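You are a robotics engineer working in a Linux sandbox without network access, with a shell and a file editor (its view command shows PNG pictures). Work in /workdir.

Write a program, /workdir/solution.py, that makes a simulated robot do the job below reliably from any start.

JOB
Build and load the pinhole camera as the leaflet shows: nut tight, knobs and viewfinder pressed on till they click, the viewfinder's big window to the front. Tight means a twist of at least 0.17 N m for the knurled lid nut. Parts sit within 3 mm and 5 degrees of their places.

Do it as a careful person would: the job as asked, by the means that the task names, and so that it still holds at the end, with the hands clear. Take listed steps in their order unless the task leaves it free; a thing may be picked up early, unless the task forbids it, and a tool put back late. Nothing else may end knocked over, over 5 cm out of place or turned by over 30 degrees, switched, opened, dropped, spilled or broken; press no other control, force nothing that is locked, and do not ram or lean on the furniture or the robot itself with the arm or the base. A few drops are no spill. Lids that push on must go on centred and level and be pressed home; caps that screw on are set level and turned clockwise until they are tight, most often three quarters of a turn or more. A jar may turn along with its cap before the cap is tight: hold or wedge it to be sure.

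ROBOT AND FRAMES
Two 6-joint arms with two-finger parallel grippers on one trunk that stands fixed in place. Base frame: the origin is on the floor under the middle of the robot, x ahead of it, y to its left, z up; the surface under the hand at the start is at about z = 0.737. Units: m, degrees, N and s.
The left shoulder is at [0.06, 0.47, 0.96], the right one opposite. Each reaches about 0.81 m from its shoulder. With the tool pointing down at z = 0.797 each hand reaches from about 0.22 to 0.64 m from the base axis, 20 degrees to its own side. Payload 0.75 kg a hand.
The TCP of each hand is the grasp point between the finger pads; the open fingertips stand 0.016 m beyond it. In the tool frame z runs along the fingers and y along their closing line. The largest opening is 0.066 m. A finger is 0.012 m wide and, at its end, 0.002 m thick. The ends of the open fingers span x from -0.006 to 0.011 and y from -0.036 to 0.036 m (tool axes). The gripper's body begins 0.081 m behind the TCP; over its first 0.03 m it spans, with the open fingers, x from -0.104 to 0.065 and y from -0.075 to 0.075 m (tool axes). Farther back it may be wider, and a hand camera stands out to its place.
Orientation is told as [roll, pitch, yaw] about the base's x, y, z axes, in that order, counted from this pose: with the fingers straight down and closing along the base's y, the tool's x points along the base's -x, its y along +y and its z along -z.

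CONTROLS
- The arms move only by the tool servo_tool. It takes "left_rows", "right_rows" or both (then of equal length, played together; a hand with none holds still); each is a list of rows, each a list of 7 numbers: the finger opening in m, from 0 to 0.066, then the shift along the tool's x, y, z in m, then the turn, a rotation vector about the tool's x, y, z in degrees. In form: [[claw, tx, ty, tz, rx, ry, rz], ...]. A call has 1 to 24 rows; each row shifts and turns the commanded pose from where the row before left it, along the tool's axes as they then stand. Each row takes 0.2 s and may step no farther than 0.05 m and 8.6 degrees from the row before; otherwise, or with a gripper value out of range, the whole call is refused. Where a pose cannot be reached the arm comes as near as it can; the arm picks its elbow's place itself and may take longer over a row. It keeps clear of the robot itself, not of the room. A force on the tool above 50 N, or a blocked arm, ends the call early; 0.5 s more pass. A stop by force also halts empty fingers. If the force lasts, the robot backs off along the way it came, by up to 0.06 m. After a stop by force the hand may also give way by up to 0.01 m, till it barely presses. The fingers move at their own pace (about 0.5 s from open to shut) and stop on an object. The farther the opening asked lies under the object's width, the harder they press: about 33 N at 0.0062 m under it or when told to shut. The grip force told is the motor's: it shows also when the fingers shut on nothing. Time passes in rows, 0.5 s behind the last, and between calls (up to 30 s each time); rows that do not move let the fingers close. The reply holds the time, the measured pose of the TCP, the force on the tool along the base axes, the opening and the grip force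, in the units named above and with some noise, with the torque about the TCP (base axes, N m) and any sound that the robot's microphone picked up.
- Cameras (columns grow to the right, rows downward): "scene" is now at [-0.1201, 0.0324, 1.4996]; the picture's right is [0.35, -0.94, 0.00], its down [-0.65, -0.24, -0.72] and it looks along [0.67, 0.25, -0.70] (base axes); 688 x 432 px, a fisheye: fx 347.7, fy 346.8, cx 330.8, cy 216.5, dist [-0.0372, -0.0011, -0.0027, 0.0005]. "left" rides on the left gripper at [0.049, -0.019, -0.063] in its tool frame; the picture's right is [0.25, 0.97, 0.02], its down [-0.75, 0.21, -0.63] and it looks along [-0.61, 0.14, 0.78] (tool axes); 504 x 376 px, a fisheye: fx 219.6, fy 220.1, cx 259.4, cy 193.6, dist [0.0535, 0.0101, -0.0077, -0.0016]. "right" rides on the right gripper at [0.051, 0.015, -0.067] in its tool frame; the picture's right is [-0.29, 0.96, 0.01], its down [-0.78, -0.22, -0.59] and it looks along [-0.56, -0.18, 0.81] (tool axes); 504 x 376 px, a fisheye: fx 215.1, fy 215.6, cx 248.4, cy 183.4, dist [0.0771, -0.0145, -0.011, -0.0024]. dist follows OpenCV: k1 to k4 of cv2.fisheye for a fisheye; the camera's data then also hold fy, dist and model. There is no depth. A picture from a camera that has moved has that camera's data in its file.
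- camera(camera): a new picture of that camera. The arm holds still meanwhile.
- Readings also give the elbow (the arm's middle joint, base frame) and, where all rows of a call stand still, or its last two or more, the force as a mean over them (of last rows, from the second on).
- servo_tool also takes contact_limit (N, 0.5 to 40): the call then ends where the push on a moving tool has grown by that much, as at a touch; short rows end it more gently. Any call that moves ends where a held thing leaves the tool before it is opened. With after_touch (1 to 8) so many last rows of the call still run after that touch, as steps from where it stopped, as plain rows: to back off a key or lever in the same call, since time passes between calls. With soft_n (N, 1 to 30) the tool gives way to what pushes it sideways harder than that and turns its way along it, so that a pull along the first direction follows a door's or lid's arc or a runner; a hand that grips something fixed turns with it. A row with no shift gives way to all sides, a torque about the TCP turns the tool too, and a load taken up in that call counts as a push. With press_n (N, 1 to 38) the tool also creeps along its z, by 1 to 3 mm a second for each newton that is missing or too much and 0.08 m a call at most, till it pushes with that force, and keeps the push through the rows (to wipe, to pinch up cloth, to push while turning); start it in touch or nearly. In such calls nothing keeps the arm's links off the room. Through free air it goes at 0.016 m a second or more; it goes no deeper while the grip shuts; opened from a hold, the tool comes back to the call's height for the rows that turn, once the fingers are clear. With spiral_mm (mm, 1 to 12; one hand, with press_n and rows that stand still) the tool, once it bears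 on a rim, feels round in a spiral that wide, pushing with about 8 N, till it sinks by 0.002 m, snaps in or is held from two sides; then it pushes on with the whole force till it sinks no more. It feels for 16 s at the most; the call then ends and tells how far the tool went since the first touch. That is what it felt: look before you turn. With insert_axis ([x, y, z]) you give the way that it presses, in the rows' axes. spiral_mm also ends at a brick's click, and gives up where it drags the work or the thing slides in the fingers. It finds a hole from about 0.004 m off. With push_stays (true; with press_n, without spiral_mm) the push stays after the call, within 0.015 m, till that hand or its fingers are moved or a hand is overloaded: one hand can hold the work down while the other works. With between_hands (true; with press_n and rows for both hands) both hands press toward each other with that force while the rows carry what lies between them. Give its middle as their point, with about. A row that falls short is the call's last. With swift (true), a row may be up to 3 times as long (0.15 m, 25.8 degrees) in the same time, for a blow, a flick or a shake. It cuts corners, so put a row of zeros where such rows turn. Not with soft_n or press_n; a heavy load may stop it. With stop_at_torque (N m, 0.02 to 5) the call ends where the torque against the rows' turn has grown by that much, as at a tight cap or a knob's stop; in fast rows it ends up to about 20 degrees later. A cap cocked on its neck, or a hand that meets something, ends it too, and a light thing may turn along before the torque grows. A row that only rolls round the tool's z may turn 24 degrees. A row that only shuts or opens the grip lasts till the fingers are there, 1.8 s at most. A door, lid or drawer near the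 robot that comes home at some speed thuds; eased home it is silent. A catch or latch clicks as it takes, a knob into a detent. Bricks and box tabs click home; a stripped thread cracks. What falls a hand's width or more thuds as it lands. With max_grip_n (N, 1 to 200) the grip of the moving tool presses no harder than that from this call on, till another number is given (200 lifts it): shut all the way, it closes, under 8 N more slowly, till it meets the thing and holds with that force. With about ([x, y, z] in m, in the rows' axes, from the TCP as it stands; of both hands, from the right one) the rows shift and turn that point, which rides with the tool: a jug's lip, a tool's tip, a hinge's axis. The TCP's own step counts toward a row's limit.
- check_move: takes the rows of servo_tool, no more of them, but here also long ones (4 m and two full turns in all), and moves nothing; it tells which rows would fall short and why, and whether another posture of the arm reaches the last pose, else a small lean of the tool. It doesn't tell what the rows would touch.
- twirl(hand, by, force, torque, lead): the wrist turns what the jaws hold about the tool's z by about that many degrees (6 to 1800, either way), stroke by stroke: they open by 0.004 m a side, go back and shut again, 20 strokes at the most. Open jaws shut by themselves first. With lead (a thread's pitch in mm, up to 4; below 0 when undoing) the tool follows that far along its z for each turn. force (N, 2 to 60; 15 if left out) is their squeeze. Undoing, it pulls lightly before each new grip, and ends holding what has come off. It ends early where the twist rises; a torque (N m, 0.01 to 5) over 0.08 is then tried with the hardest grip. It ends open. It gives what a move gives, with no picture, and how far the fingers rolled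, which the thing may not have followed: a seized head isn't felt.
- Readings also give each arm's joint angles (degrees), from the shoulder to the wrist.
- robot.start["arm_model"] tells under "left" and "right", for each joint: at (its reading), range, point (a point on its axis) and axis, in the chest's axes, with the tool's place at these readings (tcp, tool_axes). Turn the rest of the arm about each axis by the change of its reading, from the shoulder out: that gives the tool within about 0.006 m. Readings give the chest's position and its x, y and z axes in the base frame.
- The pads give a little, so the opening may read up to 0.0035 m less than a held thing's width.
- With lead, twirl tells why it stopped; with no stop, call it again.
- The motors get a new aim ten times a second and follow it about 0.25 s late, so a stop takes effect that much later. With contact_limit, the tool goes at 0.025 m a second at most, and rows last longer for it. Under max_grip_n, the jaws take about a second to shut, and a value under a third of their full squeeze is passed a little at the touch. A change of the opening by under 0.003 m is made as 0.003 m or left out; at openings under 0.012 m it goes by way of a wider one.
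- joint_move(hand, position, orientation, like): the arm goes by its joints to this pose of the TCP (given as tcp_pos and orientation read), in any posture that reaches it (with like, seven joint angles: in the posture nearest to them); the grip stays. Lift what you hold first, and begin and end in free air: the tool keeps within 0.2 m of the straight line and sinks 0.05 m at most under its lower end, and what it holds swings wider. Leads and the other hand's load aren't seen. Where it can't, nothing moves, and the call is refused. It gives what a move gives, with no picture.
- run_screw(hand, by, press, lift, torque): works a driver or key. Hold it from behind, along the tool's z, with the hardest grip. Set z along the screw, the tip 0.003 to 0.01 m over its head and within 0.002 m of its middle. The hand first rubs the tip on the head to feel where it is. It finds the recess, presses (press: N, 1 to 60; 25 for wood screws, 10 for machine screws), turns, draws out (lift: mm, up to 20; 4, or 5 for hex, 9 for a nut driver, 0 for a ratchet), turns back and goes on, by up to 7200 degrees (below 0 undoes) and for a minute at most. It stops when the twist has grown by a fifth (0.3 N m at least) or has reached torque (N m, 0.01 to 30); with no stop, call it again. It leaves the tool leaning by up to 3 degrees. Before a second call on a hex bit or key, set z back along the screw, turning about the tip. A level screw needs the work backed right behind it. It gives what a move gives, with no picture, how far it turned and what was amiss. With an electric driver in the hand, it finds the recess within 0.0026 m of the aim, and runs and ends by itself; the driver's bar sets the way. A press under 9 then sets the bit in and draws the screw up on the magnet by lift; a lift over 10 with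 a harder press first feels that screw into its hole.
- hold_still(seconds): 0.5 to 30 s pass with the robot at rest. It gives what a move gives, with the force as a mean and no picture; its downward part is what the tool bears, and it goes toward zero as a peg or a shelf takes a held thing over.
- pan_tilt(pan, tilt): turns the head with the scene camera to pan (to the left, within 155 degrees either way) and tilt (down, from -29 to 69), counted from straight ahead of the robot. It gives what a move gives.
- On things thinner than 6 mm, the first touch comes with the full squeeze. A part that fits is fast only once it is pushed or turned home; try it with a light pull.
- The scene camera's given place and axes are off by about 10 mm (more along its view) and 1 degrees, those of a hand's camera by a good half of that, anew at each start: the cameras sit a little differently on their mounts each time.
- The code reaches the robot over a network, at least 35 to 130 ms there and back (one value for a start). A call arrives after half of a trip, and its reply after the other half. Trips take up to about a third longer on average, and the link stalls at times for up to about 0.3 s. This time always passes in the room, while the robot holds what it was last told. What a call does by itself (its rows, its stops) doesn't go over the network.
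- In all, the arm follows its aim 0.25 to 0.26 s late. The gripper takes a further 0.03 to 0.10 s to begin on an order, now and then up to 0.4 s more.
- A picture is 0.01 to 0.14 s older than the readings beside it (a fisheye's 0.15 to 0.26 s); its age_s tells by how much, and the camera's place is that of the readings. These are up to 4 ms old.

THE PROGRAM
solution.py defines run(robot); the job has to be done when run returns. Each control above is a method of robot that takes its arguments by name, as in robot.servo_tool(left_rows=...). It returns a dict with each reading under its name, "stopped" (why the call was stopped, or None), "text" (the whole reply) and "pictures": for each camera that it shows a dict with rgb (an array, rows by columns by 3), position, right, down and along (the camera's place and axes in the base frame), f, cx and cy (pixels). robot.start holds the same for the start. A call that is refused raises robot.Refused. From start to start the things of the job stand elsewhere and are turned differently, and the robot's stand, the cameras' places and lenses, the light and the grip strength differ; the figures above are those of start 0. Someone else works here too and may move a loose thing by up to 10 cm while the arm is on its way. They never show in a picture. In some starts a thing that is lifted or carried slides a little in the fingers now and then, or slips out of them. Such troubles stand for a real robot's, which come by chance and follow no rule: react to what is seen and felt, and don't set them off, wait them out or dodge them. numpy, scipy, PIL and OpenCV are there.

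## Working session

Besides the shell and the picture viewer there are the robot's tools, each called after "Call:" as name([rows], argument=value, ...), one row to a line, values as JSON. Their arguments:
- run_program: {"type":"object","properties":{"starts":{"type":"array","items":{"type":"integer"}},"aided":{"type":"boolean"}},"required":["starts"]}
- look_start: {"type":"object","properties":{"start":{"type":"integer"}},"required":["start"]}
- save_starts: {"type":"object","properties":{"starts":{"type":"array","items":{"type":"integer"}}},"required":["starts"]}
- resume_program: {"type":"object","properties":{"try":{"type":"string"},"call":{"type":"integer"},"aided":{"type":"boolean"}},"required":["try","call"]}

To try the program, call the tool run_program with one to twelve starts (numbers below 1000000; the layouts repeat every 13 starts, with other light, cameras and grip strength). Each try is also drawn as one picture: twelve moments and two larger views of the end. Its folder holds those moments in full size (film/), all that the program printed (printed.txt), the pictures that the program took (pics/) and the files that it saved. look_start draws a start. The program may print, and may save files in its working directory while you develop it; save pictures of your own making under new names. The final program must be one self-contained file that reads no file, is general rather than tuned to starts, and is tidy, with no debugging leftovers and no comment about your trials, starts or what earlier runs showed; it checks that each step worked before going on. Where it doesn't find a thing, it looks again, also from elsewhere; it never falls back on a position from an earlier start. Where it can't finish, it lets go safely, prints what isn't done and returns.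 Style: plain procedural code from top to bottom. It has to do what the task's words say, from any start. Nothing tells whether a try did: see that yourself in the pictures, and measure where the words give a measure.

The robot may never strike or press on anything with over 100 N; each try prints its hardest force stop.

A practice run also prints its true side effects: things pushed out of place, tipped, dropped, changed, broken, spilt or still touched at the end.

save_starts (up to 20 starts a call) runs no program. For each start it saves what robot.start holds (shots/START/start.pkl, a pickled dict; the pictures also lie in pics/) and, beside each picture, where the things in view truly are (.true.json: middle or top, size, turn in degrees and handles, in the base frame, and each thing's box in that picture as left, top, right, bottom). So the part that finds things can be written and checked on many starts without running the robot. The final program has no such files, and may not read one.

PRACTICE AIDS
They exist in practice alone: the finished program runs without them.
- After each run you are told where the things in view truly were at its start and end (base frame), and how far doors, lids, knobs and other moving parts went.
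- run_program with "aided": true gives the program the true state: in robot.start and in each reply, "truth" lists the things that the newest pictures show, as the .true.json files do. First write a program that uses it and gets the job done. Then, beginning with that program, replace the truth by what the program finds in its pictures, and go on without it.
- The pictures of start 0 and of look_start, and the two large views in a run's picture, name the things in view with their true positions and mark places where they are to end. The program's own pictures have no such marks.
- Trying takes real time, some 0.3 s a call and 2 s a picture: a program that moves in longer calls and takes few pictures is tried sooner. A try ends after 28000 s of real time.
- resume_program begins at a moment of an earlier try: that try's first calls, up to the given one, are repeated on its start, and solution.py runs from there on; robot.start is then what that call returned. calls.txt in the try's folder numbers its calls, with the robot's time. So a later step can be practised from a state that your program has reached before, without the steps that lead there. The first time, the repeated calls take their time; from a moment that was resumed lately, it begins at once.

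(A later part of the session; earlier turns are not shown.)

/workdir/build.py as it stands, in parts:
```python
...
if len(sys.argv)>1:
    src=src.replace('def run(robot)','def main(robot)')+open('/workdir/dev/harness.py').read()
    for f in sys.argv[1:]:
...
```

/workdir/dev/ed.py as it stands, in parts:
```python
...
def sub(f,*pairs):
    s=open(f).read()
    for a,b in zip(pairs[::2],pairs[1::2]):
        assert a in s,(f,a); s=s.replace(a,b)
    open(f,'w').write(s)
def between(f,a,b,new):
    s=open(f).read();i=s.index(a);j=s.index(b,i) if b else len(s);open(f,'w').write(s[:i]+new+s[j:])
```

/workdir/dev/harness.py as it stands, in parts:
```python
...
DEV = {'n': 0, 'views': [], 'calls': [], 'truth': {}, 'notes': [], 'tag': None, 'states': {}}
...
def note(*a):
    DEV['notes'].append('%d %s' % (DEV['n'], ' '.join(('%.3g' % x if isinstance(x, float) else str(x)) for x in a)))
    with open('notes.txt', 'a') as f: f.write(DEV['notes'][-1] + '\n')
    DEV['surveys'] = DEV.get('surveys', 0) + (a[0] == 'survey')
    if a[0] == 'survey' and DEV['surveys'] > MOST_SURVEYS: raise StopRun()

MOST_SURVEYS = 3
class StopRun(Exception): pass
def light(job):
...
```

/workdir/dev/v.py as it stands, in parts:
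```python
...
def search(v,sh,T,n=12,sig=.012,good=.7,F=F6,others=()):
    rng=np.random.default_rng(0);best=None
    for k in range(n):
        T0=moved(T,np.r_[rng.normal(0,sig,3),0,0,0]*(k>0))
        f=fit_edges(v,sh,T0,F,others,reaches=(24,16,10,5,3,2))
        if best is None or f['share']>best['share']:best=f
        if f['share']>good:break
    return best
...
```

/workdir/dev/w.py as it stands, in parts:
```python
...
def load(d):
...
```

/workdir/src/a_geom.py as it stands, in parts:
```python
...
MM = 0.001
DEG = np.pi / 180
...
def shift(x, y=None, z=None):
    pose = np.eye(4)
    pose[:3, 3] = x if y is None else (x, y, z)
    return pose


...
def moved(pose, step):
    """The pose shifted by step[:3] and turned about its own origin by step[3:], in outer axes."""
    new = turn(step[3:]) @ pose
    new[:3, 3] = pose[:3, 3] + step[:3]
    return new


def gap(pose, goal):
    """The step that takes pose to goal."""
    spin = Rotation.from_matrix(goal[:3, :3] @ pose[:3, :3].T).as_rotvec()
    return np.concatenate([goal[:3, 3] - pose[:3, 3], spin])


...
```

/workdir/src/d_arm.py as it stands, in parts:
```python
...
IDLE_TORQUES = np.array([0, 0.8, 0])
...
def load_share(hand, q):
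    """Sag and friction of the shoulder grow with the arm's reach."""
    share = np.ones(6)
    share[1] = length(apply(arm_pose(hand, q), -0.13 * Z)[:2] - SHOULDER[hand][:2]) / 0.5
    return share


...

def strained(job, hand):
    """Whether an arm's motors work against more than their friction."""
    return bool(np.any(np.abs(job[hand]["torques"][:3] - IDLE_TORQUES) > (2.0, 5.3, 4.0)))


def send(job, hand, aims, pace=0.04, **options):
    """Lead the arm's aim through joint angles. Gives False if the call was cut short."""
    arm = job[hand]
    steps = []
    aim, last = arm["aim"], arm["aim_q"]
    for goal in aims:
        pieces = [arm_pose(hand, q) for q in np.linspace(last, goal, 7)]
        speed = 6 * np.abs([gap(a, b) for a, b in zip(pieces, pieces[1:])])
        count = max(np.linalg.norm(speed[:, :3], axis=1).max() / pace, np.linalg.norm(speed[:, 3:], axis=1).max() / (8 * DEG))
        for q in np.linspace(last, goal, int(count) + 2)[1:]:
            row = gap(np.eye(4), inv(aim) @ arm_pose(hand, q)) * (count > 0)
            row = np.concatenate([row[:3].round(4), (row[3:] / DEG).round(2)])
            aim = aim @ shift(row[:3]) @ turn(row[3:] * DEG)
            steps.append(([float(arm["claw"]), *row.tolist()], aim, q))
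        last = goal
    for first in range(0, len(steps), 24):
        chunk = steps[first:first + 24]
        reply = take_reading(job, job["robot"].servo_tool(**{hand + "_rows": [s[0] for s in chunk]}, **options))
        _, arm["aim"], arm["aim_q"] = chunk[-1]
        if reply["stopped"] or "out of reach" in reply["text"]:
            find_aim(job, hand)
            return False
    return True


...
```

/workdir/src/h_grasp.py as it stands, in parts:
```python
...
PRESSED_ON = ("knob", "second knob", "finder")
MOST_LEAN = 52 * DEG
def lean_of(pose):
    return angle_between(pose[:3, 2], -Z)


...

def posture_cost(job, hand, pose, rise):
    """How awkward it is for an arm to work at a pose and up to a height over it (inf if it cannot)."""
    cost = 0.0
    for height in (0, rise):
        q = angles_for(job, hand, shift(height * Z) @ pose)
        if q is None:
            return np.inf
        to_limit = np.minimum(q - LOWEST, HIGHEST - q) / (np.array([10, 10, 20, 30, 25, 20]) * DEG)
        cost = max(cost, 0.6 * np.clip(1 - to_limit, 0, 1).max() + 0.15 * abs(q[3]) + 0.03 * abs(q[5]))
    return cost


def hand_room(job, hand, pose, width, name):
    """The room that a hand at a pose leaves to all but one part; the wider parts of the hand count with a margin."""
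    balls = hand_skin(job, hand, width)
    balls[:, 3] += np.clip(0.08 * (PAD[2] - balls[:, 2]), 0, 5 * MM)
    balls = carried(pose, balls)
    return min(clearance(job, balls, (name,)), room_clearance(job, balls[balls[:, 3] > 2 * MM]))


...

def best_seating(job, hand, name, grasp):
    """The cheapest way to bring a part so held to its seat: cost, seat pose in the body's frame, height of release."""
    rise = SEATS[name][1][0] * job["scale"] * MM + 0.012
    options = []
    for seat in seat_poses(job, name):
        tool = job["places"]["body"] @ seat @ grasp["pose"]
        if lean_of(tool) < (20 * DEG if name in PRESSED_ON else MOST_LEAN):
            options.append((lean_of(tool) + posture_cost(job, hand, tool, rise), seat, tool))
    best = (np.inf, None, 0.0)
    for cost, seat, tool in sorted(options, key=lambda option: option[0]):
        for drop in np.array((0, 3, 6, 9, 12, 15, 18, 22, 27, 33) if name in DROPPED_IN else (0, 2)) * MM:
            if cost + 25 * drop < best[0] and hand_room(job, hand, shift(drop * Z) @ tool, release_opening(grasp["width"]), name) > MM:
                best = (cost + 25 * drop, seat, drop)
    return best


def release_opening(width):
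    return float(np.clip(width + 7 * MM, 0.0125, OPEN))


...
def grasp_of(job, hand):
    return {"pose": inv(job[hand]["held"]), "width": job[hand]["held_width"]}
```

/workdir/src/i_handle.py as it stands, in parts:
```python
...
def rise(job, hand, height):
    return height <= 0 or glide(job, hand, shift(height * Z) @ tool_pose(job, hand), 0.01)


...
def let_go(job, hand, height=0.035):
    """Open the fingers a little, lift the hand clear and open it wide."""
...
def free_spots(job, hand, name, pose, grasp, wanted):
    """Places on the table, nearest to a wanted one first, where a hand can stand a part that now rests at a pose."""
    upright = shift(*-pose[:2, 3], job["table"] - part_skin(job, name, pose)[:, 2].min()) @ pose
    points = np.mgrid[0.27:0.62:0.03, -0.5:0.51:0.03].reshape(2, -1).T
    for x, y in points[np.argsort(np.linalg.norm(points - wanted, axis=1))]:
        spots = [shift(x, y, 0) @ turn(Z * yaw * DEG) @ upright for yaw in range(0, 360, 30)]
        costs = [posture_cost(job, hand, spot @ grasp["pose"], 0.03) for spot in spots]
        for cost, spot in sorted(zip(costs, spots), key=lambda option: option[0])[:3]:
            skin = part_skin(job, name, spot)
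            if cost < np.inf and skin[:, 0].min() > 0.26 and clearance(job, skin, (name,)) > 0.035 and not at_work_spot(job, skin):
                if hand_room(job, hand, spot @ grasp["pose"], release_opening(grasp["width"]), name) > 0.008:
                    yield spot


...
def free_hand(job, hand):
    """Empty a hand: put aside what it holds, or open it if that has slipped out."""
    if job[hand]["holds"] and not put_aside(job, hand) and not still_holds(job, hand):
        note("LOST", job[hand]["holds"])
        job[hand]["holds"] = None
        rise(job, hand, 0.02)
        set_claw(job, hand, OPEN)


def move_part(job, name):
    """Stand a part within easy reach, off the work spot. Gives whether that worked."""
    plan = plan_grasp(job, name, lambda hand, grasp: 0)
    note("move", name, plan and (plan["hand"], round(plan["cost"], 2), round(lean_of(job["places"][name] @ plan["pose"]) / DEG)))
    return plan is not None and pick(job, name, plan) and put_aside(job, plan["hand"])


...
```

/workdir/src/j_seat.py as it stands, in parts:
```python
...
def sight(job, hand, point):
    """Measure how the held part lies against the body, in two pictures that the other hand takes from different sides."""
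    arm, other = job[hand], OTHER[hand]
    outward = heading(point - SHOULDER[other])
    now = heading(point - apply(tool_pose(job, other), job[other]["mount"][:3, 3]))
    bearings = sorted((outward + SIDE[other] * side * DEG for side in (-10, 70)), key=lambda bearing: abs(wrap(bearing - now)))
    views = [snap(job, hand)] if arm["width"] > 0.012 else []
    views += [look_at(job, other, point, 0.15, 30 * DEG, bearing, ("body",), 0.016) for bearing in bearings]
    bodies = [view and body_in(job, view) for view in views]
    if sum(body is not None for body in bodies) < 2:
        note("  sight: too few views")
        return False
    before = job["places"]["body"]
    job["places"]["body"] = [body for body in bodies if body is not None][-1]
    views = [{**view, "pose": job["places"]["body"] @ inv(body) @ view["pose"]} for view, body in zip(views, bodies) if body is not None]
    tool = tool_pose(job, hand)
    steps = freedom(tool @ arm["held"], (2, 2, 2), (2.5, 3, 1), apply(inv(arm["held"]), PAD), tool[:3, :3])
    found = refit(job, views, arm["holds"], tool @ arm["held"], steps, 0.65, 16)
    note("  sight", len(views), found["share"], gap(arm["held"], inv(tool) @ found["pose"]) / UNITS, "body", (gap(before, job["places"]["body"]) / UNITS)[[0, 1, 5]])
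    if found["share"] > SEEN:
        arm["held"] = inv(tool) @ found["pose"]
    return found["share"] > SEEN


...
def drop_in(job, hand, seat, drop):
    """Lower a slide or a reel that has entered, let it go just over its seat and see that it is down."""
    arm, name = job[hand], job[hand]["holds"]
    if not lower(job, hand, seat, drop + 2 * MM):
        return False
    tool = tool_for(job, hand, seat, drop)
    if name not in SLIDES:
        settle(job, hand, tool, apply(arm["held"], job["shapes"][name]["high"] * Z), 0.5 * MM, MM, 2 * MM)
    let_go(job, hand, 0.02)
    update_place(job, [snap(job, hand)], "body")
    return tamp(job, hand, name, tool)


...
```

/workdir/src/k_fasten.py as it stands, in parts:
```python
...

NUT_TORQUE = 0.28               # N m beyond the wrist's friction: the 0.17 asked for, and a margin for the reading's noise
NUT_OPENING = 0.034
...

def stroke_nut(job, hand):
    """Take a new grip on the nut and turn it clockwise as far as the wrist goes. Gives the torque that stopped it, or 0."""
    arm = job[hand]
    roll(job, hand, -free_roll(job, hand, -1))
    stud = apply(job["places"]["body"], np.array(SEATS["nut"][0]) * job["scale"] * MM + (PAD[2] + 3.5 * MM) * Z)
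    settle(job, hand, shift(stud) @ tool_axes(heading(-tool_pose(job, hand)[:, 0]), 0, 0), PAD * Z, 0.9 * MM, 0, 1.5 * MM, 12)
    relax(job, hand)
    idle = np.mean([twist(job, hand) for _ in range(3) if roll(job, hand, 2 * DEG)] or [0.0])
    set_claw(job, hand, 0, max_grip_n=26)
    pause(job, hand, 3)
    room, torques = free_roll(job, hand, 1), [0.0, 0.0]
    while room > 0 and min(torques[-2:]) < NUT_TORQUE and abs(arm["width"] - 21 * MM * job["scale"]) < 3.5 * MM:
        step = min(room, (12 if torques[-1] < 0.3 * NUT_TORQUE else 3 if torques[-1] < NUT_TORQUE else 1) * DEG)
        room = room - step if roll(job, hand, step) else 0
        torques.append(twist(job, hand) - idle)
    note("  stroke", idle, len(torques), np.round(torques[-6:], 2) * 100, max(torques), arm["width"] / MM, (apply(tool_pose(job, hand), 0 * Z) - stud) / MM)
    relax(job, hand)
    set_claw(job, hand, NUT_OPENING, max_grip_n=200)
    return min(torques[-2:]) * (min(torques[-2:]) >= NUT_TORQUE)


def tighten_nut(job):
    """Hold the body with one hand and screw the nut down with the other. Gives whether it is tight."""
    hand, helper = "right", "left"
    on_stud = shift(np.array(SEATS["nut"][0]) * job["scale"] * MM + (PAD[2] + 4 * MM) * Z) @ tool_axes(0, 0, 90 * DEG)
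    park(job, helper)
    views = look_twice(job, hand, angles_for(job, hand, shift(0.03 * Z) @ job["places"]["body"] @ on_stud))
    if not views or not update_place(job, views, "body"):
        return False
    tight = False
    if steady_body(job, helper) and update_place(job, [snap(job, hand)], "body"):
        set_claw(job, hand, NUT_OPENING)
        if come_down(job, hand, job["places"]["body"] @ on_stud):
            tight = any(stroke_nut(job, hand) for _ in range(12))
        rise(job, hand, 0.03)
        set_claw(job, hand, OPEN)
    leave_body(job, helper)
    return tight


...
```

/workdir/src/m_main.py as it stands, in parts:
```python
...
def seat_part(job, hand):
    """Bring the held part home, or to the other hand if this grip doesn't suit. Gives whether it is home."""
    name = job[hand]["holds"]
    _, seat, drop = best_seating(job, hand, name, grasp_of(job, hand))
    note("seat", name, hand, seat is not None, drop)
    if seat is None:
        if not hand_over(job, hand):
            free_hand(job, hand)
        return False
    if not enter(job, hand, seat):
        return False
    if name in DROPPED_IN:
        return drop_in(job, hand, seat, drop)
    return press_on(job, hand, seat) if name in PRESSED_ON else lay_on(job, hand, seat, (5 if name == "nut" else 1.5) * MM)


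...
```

```bash
cd /workdir && cat > /tmp/e.py <<'E'
exec(open('/workdir/dev/ed.py').read())
sub('src/j_seat.py','''        rise(job, hand, 0.02)
        if down:
            break
    set_claw''','''        rise(job, hand, 0.035)
        if down:
            break
    set_claw''','    let_go(job, hand, 0.02)\n','    let_go(job, hand, 0.04 - 0.5 * drop)\n',
'''    job["places"]["body"] = [body for body in bodies if body is not None][-1]
''','''    shifts = [(gap(before, body), 10 if view["camera"] == hand else 1) for view, body in zip(views, bodies) if body is not None]
    job["places"]["body"] = moved(before, sum(step * weight for step, weight in shifts) / sum(weight for _, weight in shifts))
''')
sub('src/m_main.py','(5 if name == "nut" else 1.5) * MM','(6 if name == "nut" else 3.3) * MM',
'best_seating(job, hand, name, grasp_of(job, hand))','best_seating(job, hand, name, grasp_of(job, hand), 5 * DEG)',
'round(plan["cost"], 2)','round(float(plan["cost"]), 2)')
sub('src/h_grasp.py','def posture_cost(job, hand, pose, rise):','def posture_cost(job, hand, pose, rise, slack=0.0):','shift(height * Z) @ pose)\n','shift(height * Z) @ pose, slack)\n',
'def best_seating(job, hand, name, grasp):','def best_seating(job, hand, name, grasp, slack=0.0):',
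'''height of release."""''','''height of release.

    slack (an angle) eases the limits, for a grip that came out a little different from its plan."""''',
'''(20 * DEG if name in PRESSED_ON else MOST_LEAN):
            options.append((lean_of(tool) + posture_cost(job, hand, tool, rise), seat, tool))''','''(20 * DEG if name in ("nut", *PRESSED_ON) else MOST_LEAN) + slack:
            options.append((lean_of(tool) + posture_cost(job, hand, tool, rise, slack), seat, tool))''',
'name) > MM:','name) > MM - 0.015 * slack:',
'''np.clip(1 - to_limit, 0, 1).max()''','''np.clip(1 - to_limit, 0, 2).max()''')
sub('src/i_handle.py','''    points = np.mgrid[0.27''','''    opening = release_opening(grasp["width"])
    room = min(0.008, hand_room(job, hand, pose @ grasp["pose"], opening, name) - 2 * MM)
    points = np.mgrid[0.27''','''spot @ grasp["pose"], release_opening(grasp["width"]), name) > 0.008:''','''spot @ grasp["pose"], opening, name) > room:''','round(plan["cost"], 2)','round(float(plan["cost"]), 2)')
between('src/d_arm.py','def strained','def send','''def strained(job, hand):
    """Whether an arm's motors work against more than their friction and their load."""
    arm = job[hand]
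    most = np.array([2.5, 5.8, 4.3]) * np.maximum(load_share(hand, arm["q"])[:3], 1) + np.array([0, 2.5, 1.5]) * (arm["holds"] == "body")
    return bool(np.any(np.abs(arm["torques"][:3] - IDLE_TORQUES) > most))


''')
sub('src/k_fasten.py','NUT_TORQUE = 0.28               # N m beyond the wrist\'s friction: the 0.17 asked for, and a margin for the reading\'s noise','NUT_TORQUE = 0.32               # N m beyond the wrist\'s friction: the 0.17 asked for, and a margin for the reading\'s noise',
'''def stroke_nut(job, hand):
    """Take a new grip on the nut and turn it clockwise as far as the wrist goes. Gives the torque that stopped it, or 0."""''','''def is_tight(torques):
    """Whether the last readings show a tight nut: two high ones, or a long run of lower ones where the pads slip."""
    return min(torques[-2:]) >= NUT_TORQUE or np.percentile(torques[-16:], 25) >= 0.75 * NUT_TORQUE


def stroke_nut(job, hand, grip):
    """Take a new grip (N) on the nut and turn it clockwise as far as the wrist goes. Gives whether it came tight."""''',
'max_grip_n=26','max_grip_n=grip','[0.0, 0.0]','[0.0] * 16','min(torques[-2:]) < NUT_TORQUE and','not is_tight(torques) and',
'    return min(torques[-2:]) * (min(torques[-2:]) >= NUT_TORQUE)','    return is_tight(torques)',
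'any(stroke_nut(job, hand) for _ in range(12))','any(stroke_nut(job, hand, 26 if stroke < 8 else 200) for stroke in range(12))','len(torques), np','len(torques) - 16, np')
sub('dev/harness.py',"    if a[0] == 'survey' and DEV['surveys'] > MOST_SURVEYS: raise StopRun()","""    DEV['tries'] = 0 if a[0] == 'FITTED' else DEV.get('tries', 0) + (a[0] in ('fetch', 'seat', 'move', 'bring body'))
    if a[0] != 'cpu' and (DEV['surveys'] > MOST_SURVEYS or DEV['tries'] > MOST_TRIES): raise StopRun()""","MOST_SURVEYS = 3\n","MOST_SURVEYS = 4\nMOST_TRIES = 11\n")
E
python3 /tmp/e.py; python3 build.py dev
```

```text
2237 lines
```

Call:
run_program(starts=[0,1,2,3,4,7,8,9,10,11,12], aided=true)

```text
start 0: the program ran to its end; ended at 2252 s after 1158 calls; force stops 0; side effects: none; picture: runs/025_start0/film.png
truly, at the start (base frame, m): pinhole camera body middle [0.385, 0.053, 0.786], turned 62.0 degrees; film roll middle [0.633, 0.232, 0.77], turned 52.0 degrees; empty spool middle [0.454, 0.02, 0.77], turned 8.0 degrees; frame mask middle [0.57, 0.324, 0.775], turned 119.0 degrees; pinhole plate middle [0.53, 0.303, 0.775], turned -61.0 degrees; shutter slide middle [0.485, 0.278, 0.778], turned -63.0 degrees; camera lid middle [0.697, -0.274, 0.745], turned -51.0 degrees; knurled lid nut middle [0.667, -0.105, 0.743], turned 87.0 degrees; winding knob middle [0.644, -0.127, 0.752], turned -47.0 degrees; winding knob middle [0.521, -0.343, 0.752], turned -71.0 degrees; viewfinder middle [0.562, 0.194, 0.748], turned -72.0 degrees; slide holder middle [0.529, 0.302, 0.746], turned -61.0 degrees; knob holder middle [0.569, -0.25, 0.747], turned 91.0 degrees
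truly, at the end (base frame, m): pinhole camera body middle [0.328, -0.001, 0.786], turned -73.0 degrees; shutter slide middle [0.299, -0.011, 0.795], turned -73.0 degrees; camera lid middle [0.331, 0.001, 0.821], turned -72.0 degrees; knurled lid nut middle [0.329, 0.0, 0.829], turned -105.0 degrees; winding knob middle [0.32, 0.06, 0.822], turned 112.0 degrees; winding knob middle [0.521, -0.343, 0.752], turned -71.0 degrees; viewfinder middle [0.562, 0.194, 0.748], turned -72.0 degrees; knob holder middle [0.569, -0.25, 0.747], turned 91.0 degrees

start 1: the program ran to its end; ended at 1064 s after 471 calls; force stops 0; side effects: pin rack is still touched; pin shutter is still touched; picture: runs/025_start1/film.png
truly, at the start (base frame, m): pinhole camera body middle [0.374, 0.069, 0.785], turned -111.0 degrees; film roll middle [0.61, 0.034, 0.771], turned -104.0 degrees; empty spool middle [0.424, -0.004, 0.771], turned 93.0 degrees; frame mask middle [0.632, 0.28, 0.776], turned 83.0 degrees; pinhole plate middle [0.586, 0.286, 0.776], turned -97.0 degrees; shutter slide middle [0.542, 0.292, 0.778], turned -98.0 degrees; camera lid middle [0.652, -0.403, 0.747], turned -11.0 degrees; winding knob middle [0.577, -0.236, 0.758], turned 46.0 degrees; winding knob middle [0.569, -0.28, 0.758], turned 76.0 degrees; viewfinder middle [0.578, 0.203, 0.75], turned -105.0 degrees; slide holder middle [0.588, 0.286, 0.748], turned -97.0 degrees; knob holder middle [0.573, -0.258, 0.749], turned -100.0 degrees
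truly, at the end (base frame, m): pinhole camera body middle [0.257, 0.022, 0.785], turned -71.0 degrees; film roll middle [0.61, 0.034, 0.771], turned -104.0 degrees; empty spool middle [0.424, -0.004, 0.771], turned 93.0 degrees; shutter slide middle [0.235, 0.014, 0.858], turned 109.0 degrees; camera lid middle [0.652, -0.403, 0.747], turned -11.0 degrees; knurled lid nut middle [0.498, -0.026, 0.746], turned 40.0 degrees; viewfinder middle [0.578, 0.203, 0.75], turned -105.0 degrees; slide holder middle [0.188, -0.001, 0.837], turned 109.0 degrees

start 2: the program ran to its end; ended at 685 s after 282 calls; force stops 0; side effects: none; picture: runs/025_start2/film.png
truly, at the start (base frame, m): pinhole camera body middle [0.434, -0.195, 0.797], turned -56.0 degrees; film roll middle [0.557, 0.422, 0.782], turned -116.0 degrees; empty spool middle [0.488, 0.138, 0.782], turned 10.0 degrees; frame mask middle [0.472, 0.257, 0.787], turned 89.0 degrees; pinhole plate middle [0.424, 0.257, 0.787], turned -91.0 degrees; shutter slide middle [0.376, 0.258, 0.789], turned -91.0 degrees; camera lid middle [0.661, -0.184, 0.756], turned -74.0 degrees; knurled lid nut middle [0.581, -0.075, 0.755], turned -113.0 degrees; winding knob middle [0.402, -0.042, 0.764], turned 165.0 degrees; winding knob middle [0.563, -0.215, 0.768], turned -94.0 degrees; viewfinder middle [0.554, 0.18, 0.76], turned 40.0 degrees; knob holder middle [0.557, -0.192, 0.758], turned -75.0 degrees; slide holder middle [0.426, 0.257, 0.757], turned -91.0 degrees
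truly, at the end (base frame, m): pinhole camera body middle [0.329, -0.002, 0.803], turned -69.0 degrees; film roll middle [0.557, 0.422, 0.782], turned -116.0 degrees; empty spool middle [0.488, 0.138, 0.782], turned 10.0 degrees; frame mask middle [0.472, 0.257, 0.787], turned 89.0 degrees; pinhole plate middle [0.424, 0.257, 0.787], turned -91.0 degrees; shutter slide middle [0.376, 0.258, 0.789], turned -91.0 degrees; camera lid middle [0.661, -0.184, 0.756], turned -74.0 degrees; knurled lid nut middle [0.581, -0.075, 0.755], turned -113.0 degrees; winding knob middle [0.31, -0.07, 0.764], turned 164.0 degrees; viewfinder middle [0.554, 0.18, 0.76], turned 40.0 degrees; camera leaflet middle [0.825, 0.029, 0.881], turned -66.0 degrees; slide holder middle [0.426, 0.257, 0.757], turned -91.0 degrees

start 3: the program ran to its end; ended at 1776 s after 795 calls; force stops 1, the hardest at 50 N; side effects: none; picture: runs/025_start3/film.png
truly, at the start (base frame, m): pinhole camera body middle [0.583, 0.104, 0.795], turned 177.0 degrees; film roll middle [0.395, -0.006, 0.78], turned 176.0 degrees; empty spool middle [0.568, -0.056, 0.78], turned 156.0 degrees; frame mask middle [0.445, 0.289, 0.785], turned 93.0 degrees; pinhole plate middle [0.4, 0.286, 0.785], turned -87.0 degrees; shutter slide middle [0.354, 0.283, 0.787], turned -87.0 degrees; camera lid middle [0.381, -0.195, 0.756], turned -69.0 degrees; knurled lid nut middle [0.544, -0.017, 0.755], turned 89.0 degrees; winding knob middle [0.548, -0.222, 0.763], turned -127.0 degrees; winding knob middle [0.642, -0.202, 0.767], turned 179.0 degrees; viewfinder middle [0.523, 0.192, 0.76], turned -165.0 degrees; knob holder middle [0.627, -0.185, 0.758], turned -48.0 degrees; slide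 holder middle [0.401, 0.286, 0.757], turned -87.0 degrees
truly, at the end (base frame, m): pinhole camera body middle [0.312, -0.006, 0.795], turned -78.0 degrees; shutter slide middle [0.283, -0.012, 0.804], turned -78.0 degrees; camera lid middle [0.315, -0.005, 0.829], turned -78.0 degrees; knurled lid nut middle [0.313, -0.006, 0.838], turned -106.0 degrees; winding knob middle [0.548, -0.222, 0.763], turned -127.0 degrees; winding knob middle [0.31, 0.051, 0.83], turned -136.0 degrees; viewfinder middle [0.523, 0.192, 0.76], turned -165.0 degrees; knob holder middle [0.628, -0.184, 0.758], turned -48.0 degrees; slide holder middle [0.399, 0.288, 0.757], turned -86.0 degrees

start 4: the program ran to its end; ended at 2298 s after 1222 calls; force stops 0; side effects: none; picture: runs/025_start4/film.png
truly, at the start (base frame, m): pinhole camera body middle [0.552, 0.106, 0.792], turned -47.0 degrees; film roll middle [0.471, -0.213, 0.776], turned -53.0 degrees; empty spool middle [0.405, -0.029, 0.776], turned -118.0 degrees; frame mask middle [0.605, 0.432, 0.782], turned 113.0 degrees; pinhole plate middle [0.563, 0.414, 0.782], turned -67.0 degrees; shutter slide middle [0.523, 0.398, 0.784], turned 113.0 degrees; camera lid middle [0.329, 0.08, 0.751], turned -117.0 degrees; knurled lid nut middle [0.579, -0.029, 0.75], turned -20.0 degrees; winding knob middle [0.497, -0.149, 0.758], turned -138.0 degrees; winding knob middle [0.444, -0.16, 0.763], turned -132.0 degrees; viewfinder middle [0.459, 0.237, 0.755], turned 22.0 degrees; knob holder middle [0.442, -0.137, 0.753], turned -85.0 degrees; slide holder middle [0.562, 0.414, 0.752], turned -67.0 degrees
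truly, at the end (base frame, m): pinhole camera body middle [0.294, -0.018, 0.792], turned -80.0 degrees; shutter slide middle [0.264, -0.023, 0.801], turned -80.0 degrees; camera lid middle [0.298, -0.017, 0.828], turned -80.0 degrees; knurled lid nut middle [0.295, -0.018, 0.835], turned -87.0 degrees; winding knob middle [0.497, -0.149, 0.758], turned -138.0 degrees; winding knob middle [0.294, 0.043, 0.829], turned 39.0 degrees; viewfinder middle [0.459, 0.237, 0.755], turned 22.0 degrees; knob holder middle [0.442, -0.136, 0.753], turned -85.0 degrees; camera leaflet middle [0.77, 0.062, 0.885], turned -72.0 degrees

start 7: the program ran to its end; ended at 1870 s after 921 calls; force stops 2, the hardest at 50 N; side effects: none; picture: runs/025_start7/film.png
truly, at the start (base frame, m): pinhole camera body middle [0.572, 0.003, 0.791], turned -166.0 degrees; film roll middle [0.487, -0.278, 0.775], turned 73.0 degrees; empty spool middle [0.665, 0.129, 0.775], turned -80.0 degrees; frame mask middle [0.546, 0.324, 0.781], turned 91.0 degrees; pinhole plate middle [0.498, 0.323, 0.781], turned -89.0 degrees; shutter slide middle [0.449, 0.322, 0.783], turned -89.0 degrees; camera lid middle [0.384, -0.082, 0.75], turned -163.0 degrees; knurled lid nut middle [0.56, -0.112, 0.749], turned -178.0 degrees; winding knob middle [0.55, -0.193, 0.762], turned 73.0 degrees; winding knob middle [0.561, -0.239, 0.762], turned 167.0 degrees; viewfinder middle [0.483, 0.234, 0.754], turned 164.0 degrees; slide holder middle [0.499, 0.323, 0.751], turned -89.0 degrees; knob holder middle [0.556, -0.216, 0.752], turned -76.0 degrees
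truly, at the end (base frame, m): pinhole camera body middle [0.317, -0.002, 0.791], turned -78.0 degrees; shutter slide middle [0.286, -0.008, 0.8], turned -78.0 degrees; camera lid middle [0.321, 0.0, 0.827], turned -78.0 degrees; knurled lid nut middle [0.318, -0.001, 0.834], turned -146.0 degrees; winding knob middle [0.315, 0.06, 0.828], turned 12.0 degrees; winding knob middle [0.339, -0.058, 0.828], turned -163.0 degrees; viewfinder middle [0.314, 0.03, 0.839], turned -79.0 degrees
The camera is built and loaded.

start 8: the program ran to its end; ended at 1928 s after 910 calls; force stops 0; side effects: none; picture: runs/025_start8/film.png
truly, at the start (base frame, m): pinhole camera body middle [0.595, 0.101, 0.776], turned -89.0 degrees; film roll middle [0.563, 0.274, 0.762], turned 139.0 degrees; empty spool middle [0.529, 0.353, 0.762], turned -170.0 degrees; frame mask middle [0.474, 0.384, 0.767], turned 82.0 degrees; pinhole plate middle [0.429, 0.39, 0.767], turned -98.0 degrees; shutter slide middle [0.385, 0.396, 0.769], turned -98.0 degrees; camera lid middle [0.556, -0.261, 0.738], turned -21.0 degrees; knurled lid nut middle [0.455, 0.027, 0.737], turned -101.0 degrees; winding knob middle [0.595, -0.115, 0.745], turned 1.0 degrees; winding knob middle [0.401, -0.204, 0.749], turned -11.0 degrees; viewfinder middle [0.657, 0.237, 0.741], turned 150.0 degrees; knob holder middle [0.41, -0.184, 0.74], turned -114.0 degrees; slide holder middle [0.43, 0.39, 0.739], turned -98.0 degrees
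truly, at the end (base frame, m): pinhole camera body middle [0.318, -0.059, 0.776], turned -77.0 degrees; shutter slide middle [0.29, -0.065, 0.785], turned -77.0 degrees; camera lid middle [0.322, -0.059, 0.81], turned -77.0 degrees; knurled lid nut middle [0.319, -0.059, 0.816], turned 28.0 degrees; winding knob middle [0.595, -0.115, 0.745], turned 1.0 degrees; winding knob middle [0.315, -0.003, 0.811], turned -20.0 degrees; viewfinder middle [0.657, 0.237, 0.741], turned 150.0 degrees; knob holder middle [0.411, -0.183, 0.74], turned -113.0 degrees; camera leaflet middle [0.81, 0.134, 0.863], turned -83.0 degrees; slide holder middle [0.427, 0.391, 0.739], turned -98.0 degrees

start 9: the program ran to its end; ended at 1869 s after 955 calls; force stops 0; side effects: none; picture: runs/025_start9/film.png
truly, at the start (base frame, m): pinhole camera body middle [0.577, 0.067, 0.792], turned -20.0 degrees; film roll middle [0.645, 0.188, 0.777], turned -105.0 degrees; empty spool middle [0.568, -0.254, 0.777], turned -175.0 degrees; frame mask middle [0.614, 0.342, 0.782], turned 91.0 degrees; pinhole plate middle [0.572, 0.341, 0.782], turned -89.0 degrees; shutter slide middle [0.526, 0.341, 0.784], turned -89.0 degrees; camera lid middle [0.679, -0.237, 0.754], turned 113.0 degrees; knurled lid nut middle [0.528, -0.158, 0.753], turned -16.0 degrees; winding knob middle [0.448, -0.196, 0.765], turned 169.0 degrees; winding knob middle [0.436, -0.237, 0.765], turned 30.0 degrees; viewfinder middle [0.454, 0.042, 0.758], turned 73.0 degrees; knob holder middle [0.442, -0.217, 0.756], turned -107.0 degrees
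truly, at the end (base frame, m): pinhole camera body middle [0.311, -0.001, 0.792], turned -78.0 degrees; shutter slide middle [0.284, -0.006, 0.8], turned -78.0 degrees; camera lid middle [0.315, 0.0, 0.824], turned -78.0 degrees; knurled lid nut middle [0.313, -0.001, 0.831], turned -26.0 degrees; winding knob middle [0.31, 0.055, 0.825], turned 168.0 degrees; winding knob middle [0.332, -0.052, 0.825], turned 16.0 degrees; viewfinder middle [0.309, 0.028, 0.835], turned -78.0 degrees
The camera is built and loaded.

start 10: the program ran to its end; ended at 2535 s after 1402 calls; force stops 0; side effects: none; picture: runs/025_start10/film.png
truly, at the start (base frame, m): pinhole camera body middle [0.541, 0.093, 0.796], turned 27.0 degrees; film roll middle [0.434, -0.296, 0.781], turned -48.0 degrees; empty spool middle [0.408, 0.137, 0.781], turned 92.0 degrees; frame mask middle [0.514, 0.291, 0.786], turned 64.0 degrees; pinhole plate middle [0.473, 0.312, 0.786], turned -116.0 degrees; shutter slide middle [0.432, 0.332, 0.788], turned -116.0 degrees; camera lid middle [0.656, -0.265, 0.757], turned 52.0 degrees; knurled lid nut middle [0.461, -0.06, 0.756], turned 67.0 degrees; winding knob middle [0.474, -0.158, 0.768], turned 180.0 degrees; winding knob middle [0.454, -0.198, 0.768], turned -121.0 degrees; knob holder middle [0.464, -0.178, 0.759], turned -117.0 degrees; slide holder middle [0.474, 0.311, 0.758], turned -116.0 degrees
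truly, at the end (base frame, m): pinhole camera body middle [0.306, 0.0, 0.796], turned -76.0 degrees; shutter slide middle [0.278, -0.006, 0.804], turned -76.0 degrees; camera lid middle [0.31, 0.001, 0.83], turned -76.0 degrees; knurled lid nut middle [0.308, 0.001, 0.837], turned -96.0 degrees; winding knob middle [0.329, -0.053, 0.831], turned 177.0 degrees; winding knob middle [0.302, 0.058, 0.831], turned 24.0 degrees; viewfinder middle [0.303, 0.03, 0.841], turned -77.0 degrees; slide holder middle [0.474, 0.311, 0.758], turned -117.0 degrees
The camera is built and loaded.

start 11: the program ran to its end; ended at 1904 s after 872 calls; force stops 0; side effects: none; picture: runs/025_start11/film.png
truly, at the start (base frame, m): pinhole camera body middle [0.435, -0.299, 0.786], turned 92.0 degrees; film roll middle [0.381, 0.046, 0.771], turned -98.0 degrees; empty spool middle [0.517, -0.105, 0.771], turned -12.0 degrees; frame mask middle [0.559, 0.206, 0.776], turned 90.0 degrees; pinhole plate middle [0.513, 0.207, 0.776], turned -90.0 degrees; shutter slide middle [0.468, 0.207, 0.778], turned -92.0 degrees; camera lid middle [0.755, -0.321, 0.747], turned 21.0 degrees; knurled lid nut middle [0.664, -0.168, 0.746], turned -51.0 degrees; winding knob middle [0.528, -0.286, 0.754], turned -49.0 degrees; winding knob middle [0.509, -0.385, 0.758], turned 170.0 degrees; viewfinder middle [0.614, 0.104, 0.751], turned -10.0 degrees; slide holder middle [0.515, 0.207, 0.748], turned -90.0 degrees
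truly, at the end (base frame, m): pinhole camera body middle [0.322, 0.0, 0.786], turned -74.0 degrees; shutter slide middle [0.294, -0.007, 0.795], turned -74.0 degrees; camera lid middle [0.326, 0.001, 0.82], turned -74.0 degrees; knurled lid nut middle [0.324, 0.001, 0.827], turned -71.0 degrees; winding knob middle [0.528, -0.286, 0.754], turned -49.0 degrees; winding knob middle [0.316, 0.057, 0.821], turned 154.0 degrees; viewfinder middle [0.614, 0.104, 0.751], turned -10.0 degrees; knob holder middle [0.514, -0.364, 0.749], turned -102.0 degrees

start 12: the program ran to its end; ended at 2121 s after 1087 calls; force stops 0; side effects: none; picture: runs/025_start12/film.png
truly, at the start (base frame, m): pinhole camera body middle [0.452, -0.083, 0.791], turned -7.0 degrees; film roll middle [0.625, -0.181, 0.776], turned 51.0 degrees; empty spool middle [0.557, 0.209, 0.776], turned 126.0 degrees; frame mask middle [0.454, 0.227, 0.781], turned 149.0 degrees; pinhole plate middle [0.431, 0.189, 0.781], turned -31.0 degrees; shutter slide middle [0.408, 0.151, 0.783], turned 149.0 degrees; camera lid middle [0.702, -0.287, 0.751], turned -67.0 degrees; knurled lid nut middle [0.636, -0.096, 0.75], turned -52.0 degrees; winding knob middle [0.568, -0.293, 0.763], turned 69.0 degrees; winding knob middle [0.602, -0.323, 0.763], turned -93.0 degrees; viewfinder middle [0.532, 0.096, 0.755], turned -166.0 degrees; slide holder middle [0.431, 0.188, 0.752], turned -31.0 degrees
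truly, at the end (base frame, m): pinhole camera body middle [0.33, -0.006, 0.791], turned -79.0 degrees; shutter slide middle [0.3, -0.012, 0.8], turned -79.0 degrees; camera lid middle [0.333, -0.005, 0.826], turned -79.0 degrees; knurled lid nut middle [0.331, -0.006, 0.833], turned -142.0 degrees; winding knob middle [0.328, 0.053, 0.827], turned -177.0 degrees; winding knob middle [0.351, -0.061, 0.827], turned -55.0 degrees; viewfinder middle [0.328, 0.024, 0.838], turned -78.0 degrees
The camera is built and loaded.
```

```bash
cd /workdir && cat > s <<'E'
#!/usr/bin/env python3
# ./s 025 : one short story per start
import sys,glob,re
for d in sorted(glob.glob('/workdir/runs/%s_start*'%sys.argv[1]),key=lambda d:int(d.split('start')[-1])):
    out=[]
    for l in open(d+'/notes.txt'):
        w=l.split()
        if len(w)<2: continue
        if w[1]=='FITTED':
            m=re.search(r'FITTED (.*?) ?(TRUE off \[(.*)\] yaw (\S+) tilt (\S+)|unseen)?$',l.strip());bad=''
            if m[3]:
                o=[float(x) for x in m[3].split()]
                if sum(x*x for x in o[:2 if m[1]=='nut' else 3])>7 or int(m[5])>3 or (m[1] in('shutter','lid','finder') and abs(int(m[4]))>3): bad='!!%s y%s t%s'%([round(x) for x in o],m[4],m[5])
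            out.append('%s@%s%s'%(m[1].upper().replace('SECOND ',''),w[0],bad))
        elif w[1] in('fetch','seat'): out.append(w[1][0])
        elif w[1]=='entered': out.append('e')
        elif w[1]=='stroke': out.append('/')
        elif w[1]=='survey': out.append('survey@'+w[0]+re.sub(r"'|\[\]|WRONG \D* 1\d mm -?\d deg|,",'',' '.join(w[2:])).replace('[]','').strip())
        elif w[1] in('move','meeting','forget','LOST','STRAINED'): out.append(w[1]+':'+w[2]+'@'+w[0])
        elif w[1]=='CRASH': out.append(l.strip()[-400:])
        elif w[1]=='REPLY' and 'snap' not in l and "'taken'" not in l: out.append(w[0]+' '.join(w[3:])[:80])
        elif w[1]=='cpu': out.append('END@'+w[0])
    print(d.split('start')[-1]+':',re.sub(r'(?<= [fse/]) (?=[fse/] )','',' '.join(out)),'|',open(d+'/printed.txt').read().strip()[:30])
E
./s 025
```

```text
0: survey@92 move:to@92 fse MASK@192 fse PLATE@261 fse SHUTTER@326 fseeee STRAINED:left@515 FILM@527 fse SPOOL@600 move:lid@600 fse LID@673 move:nut@673 fse NUT@744 /////fs meeting:0.757@998 se KNOB@1056 f forget:second@1056 survey@1081 f forget:second@1081 survey@1105 f forget:second@1105 survey@1132 f forget:second@1132 survey@1158 END@1158 | 
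1: survey@90[WRONG shutter 9 mm 177 deg] move:to@90 fse MASK@219 fse PLATE@269 fffs STRAINED:left@320 s STRAINED:left@321 s STRAINED:left@323 STRAINED:left@331 STRAINED:left@332 STRAINED:left@345 STRAINED:left@358 STRAINED:left@372 STRAINED:left@378 STRAINED:left@384 s STRAINED:left@391 STRAINED:left@398 STRAINED:left@405 STRAINED:left@411 s STRAINED:left@418 STRAINED:left@424 STRAINED:left@430 STRAINED:left@437 s STRAINED:left@444 STRAINED:left@451 STRAINED:left@458 STRAINED:left@464 s STRAINED:left@470 s STRAINED:left@471 s END@471 | 
2: survey@85 move:second@85 forget:second@91 move:to@91 forget:body@113 survey@166[body] survey@204[body] survey@240[body] survey@282[body] END@282 | 
3: survey@88 move:film@88 move:to@108 123{'stopped in row 10 (left hand)': 'the force on the tool passed its limit at 50  STRAINED:left@124 move:to@130 fse MASK@223 fse PLATE@282 fse SHUTTER@329 fse STRAINED:right@377 FILM@390 fse SPOOL@459 fse LID@510 move:nut@510 fse NUT@575 /fse KNOB@705 f forget:second@705 survey@728 f forget:second@728 survey@751 f forget:second@751 survey@773 f forget:second@773 survey@795 END@795 | 
4: survey@83 move:lid@83 move:to@100 fse MASK@200 f 217{'stopped in row 7 (left hand)': 'the held thing left the tool; the commanded po STRAINED:left@218 LOST:plate@218 survey@238 fse PLATE@286 fse SHUTTER@346 fse FILM@406 fse SPOOL@466 fse LID@513 move:nut@513 fse NUT@576 /////// 822{'stopped in row 4 (right hand)': 'the held thing left the tool; the commanded p STRAINED:right@823 832{'stopped in row 1 (right hand)': 'the held thing left the tool; the commanded p ////// 937{'stopped in row 3 (right hand)': 'the held thing left the tool; the commanded p ////////////fse KNOB@1155 f forget:second@1155 survey@1178 f forget:second@1178 survey@1199 f forget:second@1199 survey@1222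 END@1222 | 
7: survey@79 move:lid@79 forget:lid@84 move:to@84 98{'stopped in row 6 (right hand)': 'the force on the tool passed its limit at 50  STRAINED:right@99 100{'stopped in row 6 (right hand)': 'the force on the tool passed its limit at 50  STRAINED:right@101 survey@128 move:lid@128 move:to@148 fse MASK@249 fse PLATE@309 fse SHUTTER@369 fse FILM@443 fse SPOOL@511 fse LID@567 fse NUT@611 ////fse KNOB@826 fse KNOB@870 fse FINDER@919 END@921 | The camera is built and loaded
8: survey@91 move:to@91 fse MASK@194 fse PLATE@268 fsee SHUTTER@352 fse FILM@419 fse SPOOL@476 fse LID@525 fse NUT@567 /////fse KNOB@820 f forget:second@820 survey@844 f forget:second@844 survey@866 f forget:second@866 survey@888 f forget:second@888 survey@910 END@910 | 
9: survey@91 move:to@91 move:to@107 move:to@126 fse MASK@229 fse PLATE@287 ffse SHUTTER@372 fse FILM@439 fse SPOOL@489 move:lid@489 fse LID@563 fse NUT@601 ////fse KNOB@848 fse KNOB@902 fse FINDER@953 END@955 | The camera is built and loaded
10: survey@128 move:to@128 fse MASK@221 fse PLATE@285 ffse SHUTTER@364 fse FILM@427 fsee SPOOL@534 fse LID@580 fse NUT@633 ////// 845{'stopped in row 4 (right hand)': 'the held thing left the tool; the commanded p STRAINED:right@846 // 904{'stopped in row 3 (right hand)': 'the held thing left the tool; the commanded p ////////////////// 1185{'stopped in row 4 (right hand)': 'the held thing left the tool; the commanded p STRAINED:right@1186 / STRAINED:right@1202 /fse KNOB@1268 fse KNOB@1316 move:finder@1316 fse FINDER@1398 END@1402 | The camera is built and loaded
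11: survey@84 move:film@84 move:to@100 fse MASK@196 fse PLATE@248 fse SHUTTER@306 fse FILM@364 fse SPOOL@427 move:lid@427 fse LID@496 move:nut@496 fse NUT@559 ////fse KNOB@778 f forget:second@778 survey@801 f forget:second@801 survey@825 f forget:second@825 survey@850 f forget:second@850 survey@872 END@872 | 
12: survey@83[WRONG shutter 8 mm -6 deg] move:to@83 fsee MASK@207 fse PLATE@253 fse SHUTTER@306 fse FILM@451 fse SPOOL@509 move:lid@509 528{'stopped in row 6 (right hand)': 'the held thing left the tool; the commanded p STRAINED:right@529 LOST:lid@529 survey@551 f STRAINED:right@559 f STRAINED:right@573 STRAINED:right@574 move:lid@577 STRAINED:right@587 move:lid@590 STRAINED:right@602 fse LID@657 move:nut@657 fse NUT@714 //////fse KNOB@987 fse KNOB@1040 fse FINDER@1085 END@1087 | The camera is built and loaded
```

```bash
cd /workdir && ./n 025_1 55 90 'spot|body' | cut -c1-150; ./n 025_1 269 323 | cut -c1-150; echo; ./n 025_9 287 330 'rub|hover' | cut -c1-150;  ./n 025_10 285 325 'rub|hover' | cut -c1-150; echo; ./n 025_4 200 218 | cut -c1-150; echo;  ./n 025_3 108 131 | cut -c1-150; ./n 025_7 79 84 | cut -c1-150; ./n 025_9 91 145 'place|down|closed' | cut -c1-150
```

```text
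57 place slide holder 0.767 287 [-0.1 0.5 -1.4] [0.4 -0.2 0]
57 nests slide holder ['mask' 'plate' 'shutter'] [0 0 107.3 70.8 70.3 0 97.2 0 0]
62 place knob holder 0.775 311 [-0.2 0.4 -0.5] [-0.3 -1.5 -0.1]
62 nests knob holder ['knob' 'second knob'] [100.7 97.1 100.7 97.1]
80 way round shutter 0.0739
82 way round shutter -3.64
84 way round shutter 2.22
86 way round finder -25.3
88 way round finder -23.7
90 way round finder -47.1
90 survey [] ['WRONG shutter 9 mm 177 deg']
90 move to [330 0] -75 ('left', 0.04, 0)
269 place body 0.889 631 [0.1 0.1 0.2] [0 0.1 0]
269 FITTED plate TRUE off [-0.8 -0.2 0.5] yaw -180 tilt 0
269 fetch shutter ('left', 0.09, 1)
275 place slide holder 0.937 405 [-0.7 0.2 0] [0.3 -0.3 -0.2]
275 place shutter 0.706 339 [0.7 0.9 -2.2] [0.2 -0.8 3.9]
281 down -0.453 [0.5 0.7]
283 closed shutter 7.8 3.99 [-0.6 -0.1 -0.4]
286 fetch shutter ('left', 0.1, 1)
290 place slide holder 0.888 417 [3.7 0.1 -0.1] [0 -0.2 1.3]
290 place shutter 0.746 251 [1.6 -0.6 -7.2] [-1.6 -1.1 6]
298 down 0.0277 [0.3 0.4]
300 closed shutter 7.9 3.99 [-0.6 0.1 1.2]
303 fetch shutter ('left', 0.14, 2)
307 place shutter 0.837 340 [2.6 -2.3 7.6] [0.7 -2.9 1.2]
315 down 0.999 [1 -0.1]
317 closed shutter 2.9 3.99 [0.4 0.3 1.1]
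318 seat shutter left True 0
320 STRAINED left [0 -5.8 -5.2]
320 seat shutter left True 0
321 STRAINED left [0.6 -5.7 -6]
321 seat shutter left True 0
323 STRAINED left [0.4 -6.9 -3.4]

287 place body 0.824 690 [0 0 -0.1] [0 0 0]
287 FITTED plate TRUE off [-0.5 -0.6 -0.8] yaw 0 tilt 0
287 fetch shutter ('left', 0.09, 1)
295 place slide holder 0.935 481 [1.9 -1.2 0] [0.1 0.1 -0.1]
295 place shutter 0.714 303 [-1.2 0.8 -3.9] [1 -0.5 14.8]
300 down 0.701 [0.1 -0.8]
302 closed shutter 7.4 3.86 [-0.1 0 0.7]
305 fetch shutter ('left', 0.05, 0)
309 place shutter 0.874 347 [4.8 0.2 2.4] [0.2 -0.9 0.8]
314 down 0.456 [0.3 0.5]
316 closed shutter 2.7 3.86 [0.3 0.9 0.4]
317 seat shutter left True 0
323 no path right
326 sight 2 0.886 [-0.7 0.9 -0.4 0.3 -0.4 0.7] body [1.4 -0.6 -0.2]
285 place body 0.824 681 [0 0.4 0] [0.1 0 0]
285 FITTED plate TRUE off [-0.8 0.2 -0.4] yaw -180 tilt 0
285 fetch shutter ('left', 0.27, 3)
291 place slide holder 0.906 435 [-0.1 -0.2 -0.1] [-0.2 0.3 0]
291 place shutter 0.831 343 [-6.9 -3.3 -1.6] [-3.6 4.4 1.3]
295 down -0.832 [0.8 -0.7]
297 closed shutter 8 4.04 [-0.9 2.2 -0.9]
300 fetch shutter ('left', 0.07, 0)
304 place slide holder 0.916 488 [0.2 0.2 -0.1] [0.1 -0.1 0.1]
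304 place shutter 0.882 297 [0.3 -0.3 -0.1] [-2.4 -3.9 -0.4]
308 down 0.99 [0.8 0.9]
310 closed shutter 3 4.04 [0.9 -0.4 0.7]
311 seat shutter left True 0
319 sight 2 0.901 [0.5 0 -1.1 -0.1 0.6 0.8] body [0.5 -0.3 -0.2]

200 place body 0.881 618 [-0.1 0.3 -0.1] [0 -0.1 0]
200 FITTED mask TRUE off [-0.5 0.2 0] yaw -180 tilt 0
200 fetch plate ('left', 0.73, 5)
207 place slide holder 0.94 366 [-0.6 -0.4 0] [-0.7 0.3 0]
207 place plate 0.887 274 [0.6 -0.1 -1.4] [0.8 -2.5 4.7]
214 down -0.452 [0 0.8]
216 closed plate 1.1 1.7 [1.6 0 0]
217 REPLY servo_tool {'stopped in row 7 (left hand)': 'the held thing left the tool; the commanded pose is now the measured one'}
218 STRAINED left [-0.3 0.1 -0.3]
218 LOST plate

108 bring body [] [-257.6 -97 0 0 0 108.7]
108 move to [330 0] -75 ('left', 0.87, 23)
113 place body 0.939 1124 [-0.1 0.2 0.1] [0.1 -0.1 0]
118 down -0.647 [0.2 -0.2]
120 closed body 4.9 6.04 [0.4 0.7 0.5]
122 held body 0.919 343 [-1.2 0 -0.7] [-0.8 0.6 2.6]
123 REPLY servo_tool {'stopped in row 10 (left hand)': 'the force on the tool passed its limit at 50 N (the readings are from after the stop); the com
124 STRAINED left [0 0.9 -0.4]
130 bring body [] [-60.7 -160.4 1.2 0 -0.2 -71.3]
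130 move to [330 0] -75 ('left', 0.04, 0)
79 way round finder 71.9
79 survey [] []
79 bring body ['lid'] [-249.7 1.9 0 0 0 90.6]
79 move lid ('right', 0.32, 0)
84 place lid 0.0685 534 [0.5 6.3 2.1] [0 0 0.5]
84 forget lid None
84 move to [330 0] -75 ('right', 1.26, 38)
91 way round finder 158
91 survey [] []
91 bring body [] [-254 -76 0 0 0 -55.5]
91 move to [330 0] -75 ('left', 0.86, 22)
107 bring body [] [-253.9 -76 -0.3 0 -0.1 -55.5]
107 move to [330 0] -75 ('left', 0.87, 22)
126 bring body [] [-254.2 -76 0 0 0 -55.6]
126 move to [330 0] -75 ('left', 0.87, 22)
138 held body 0.889 253 [0.1 0.6 -0.1] [-0.5 0 0.1]
145 bring body [] [-0.6 1.6 -0.6 -0.1 0.1 -0.7]
```

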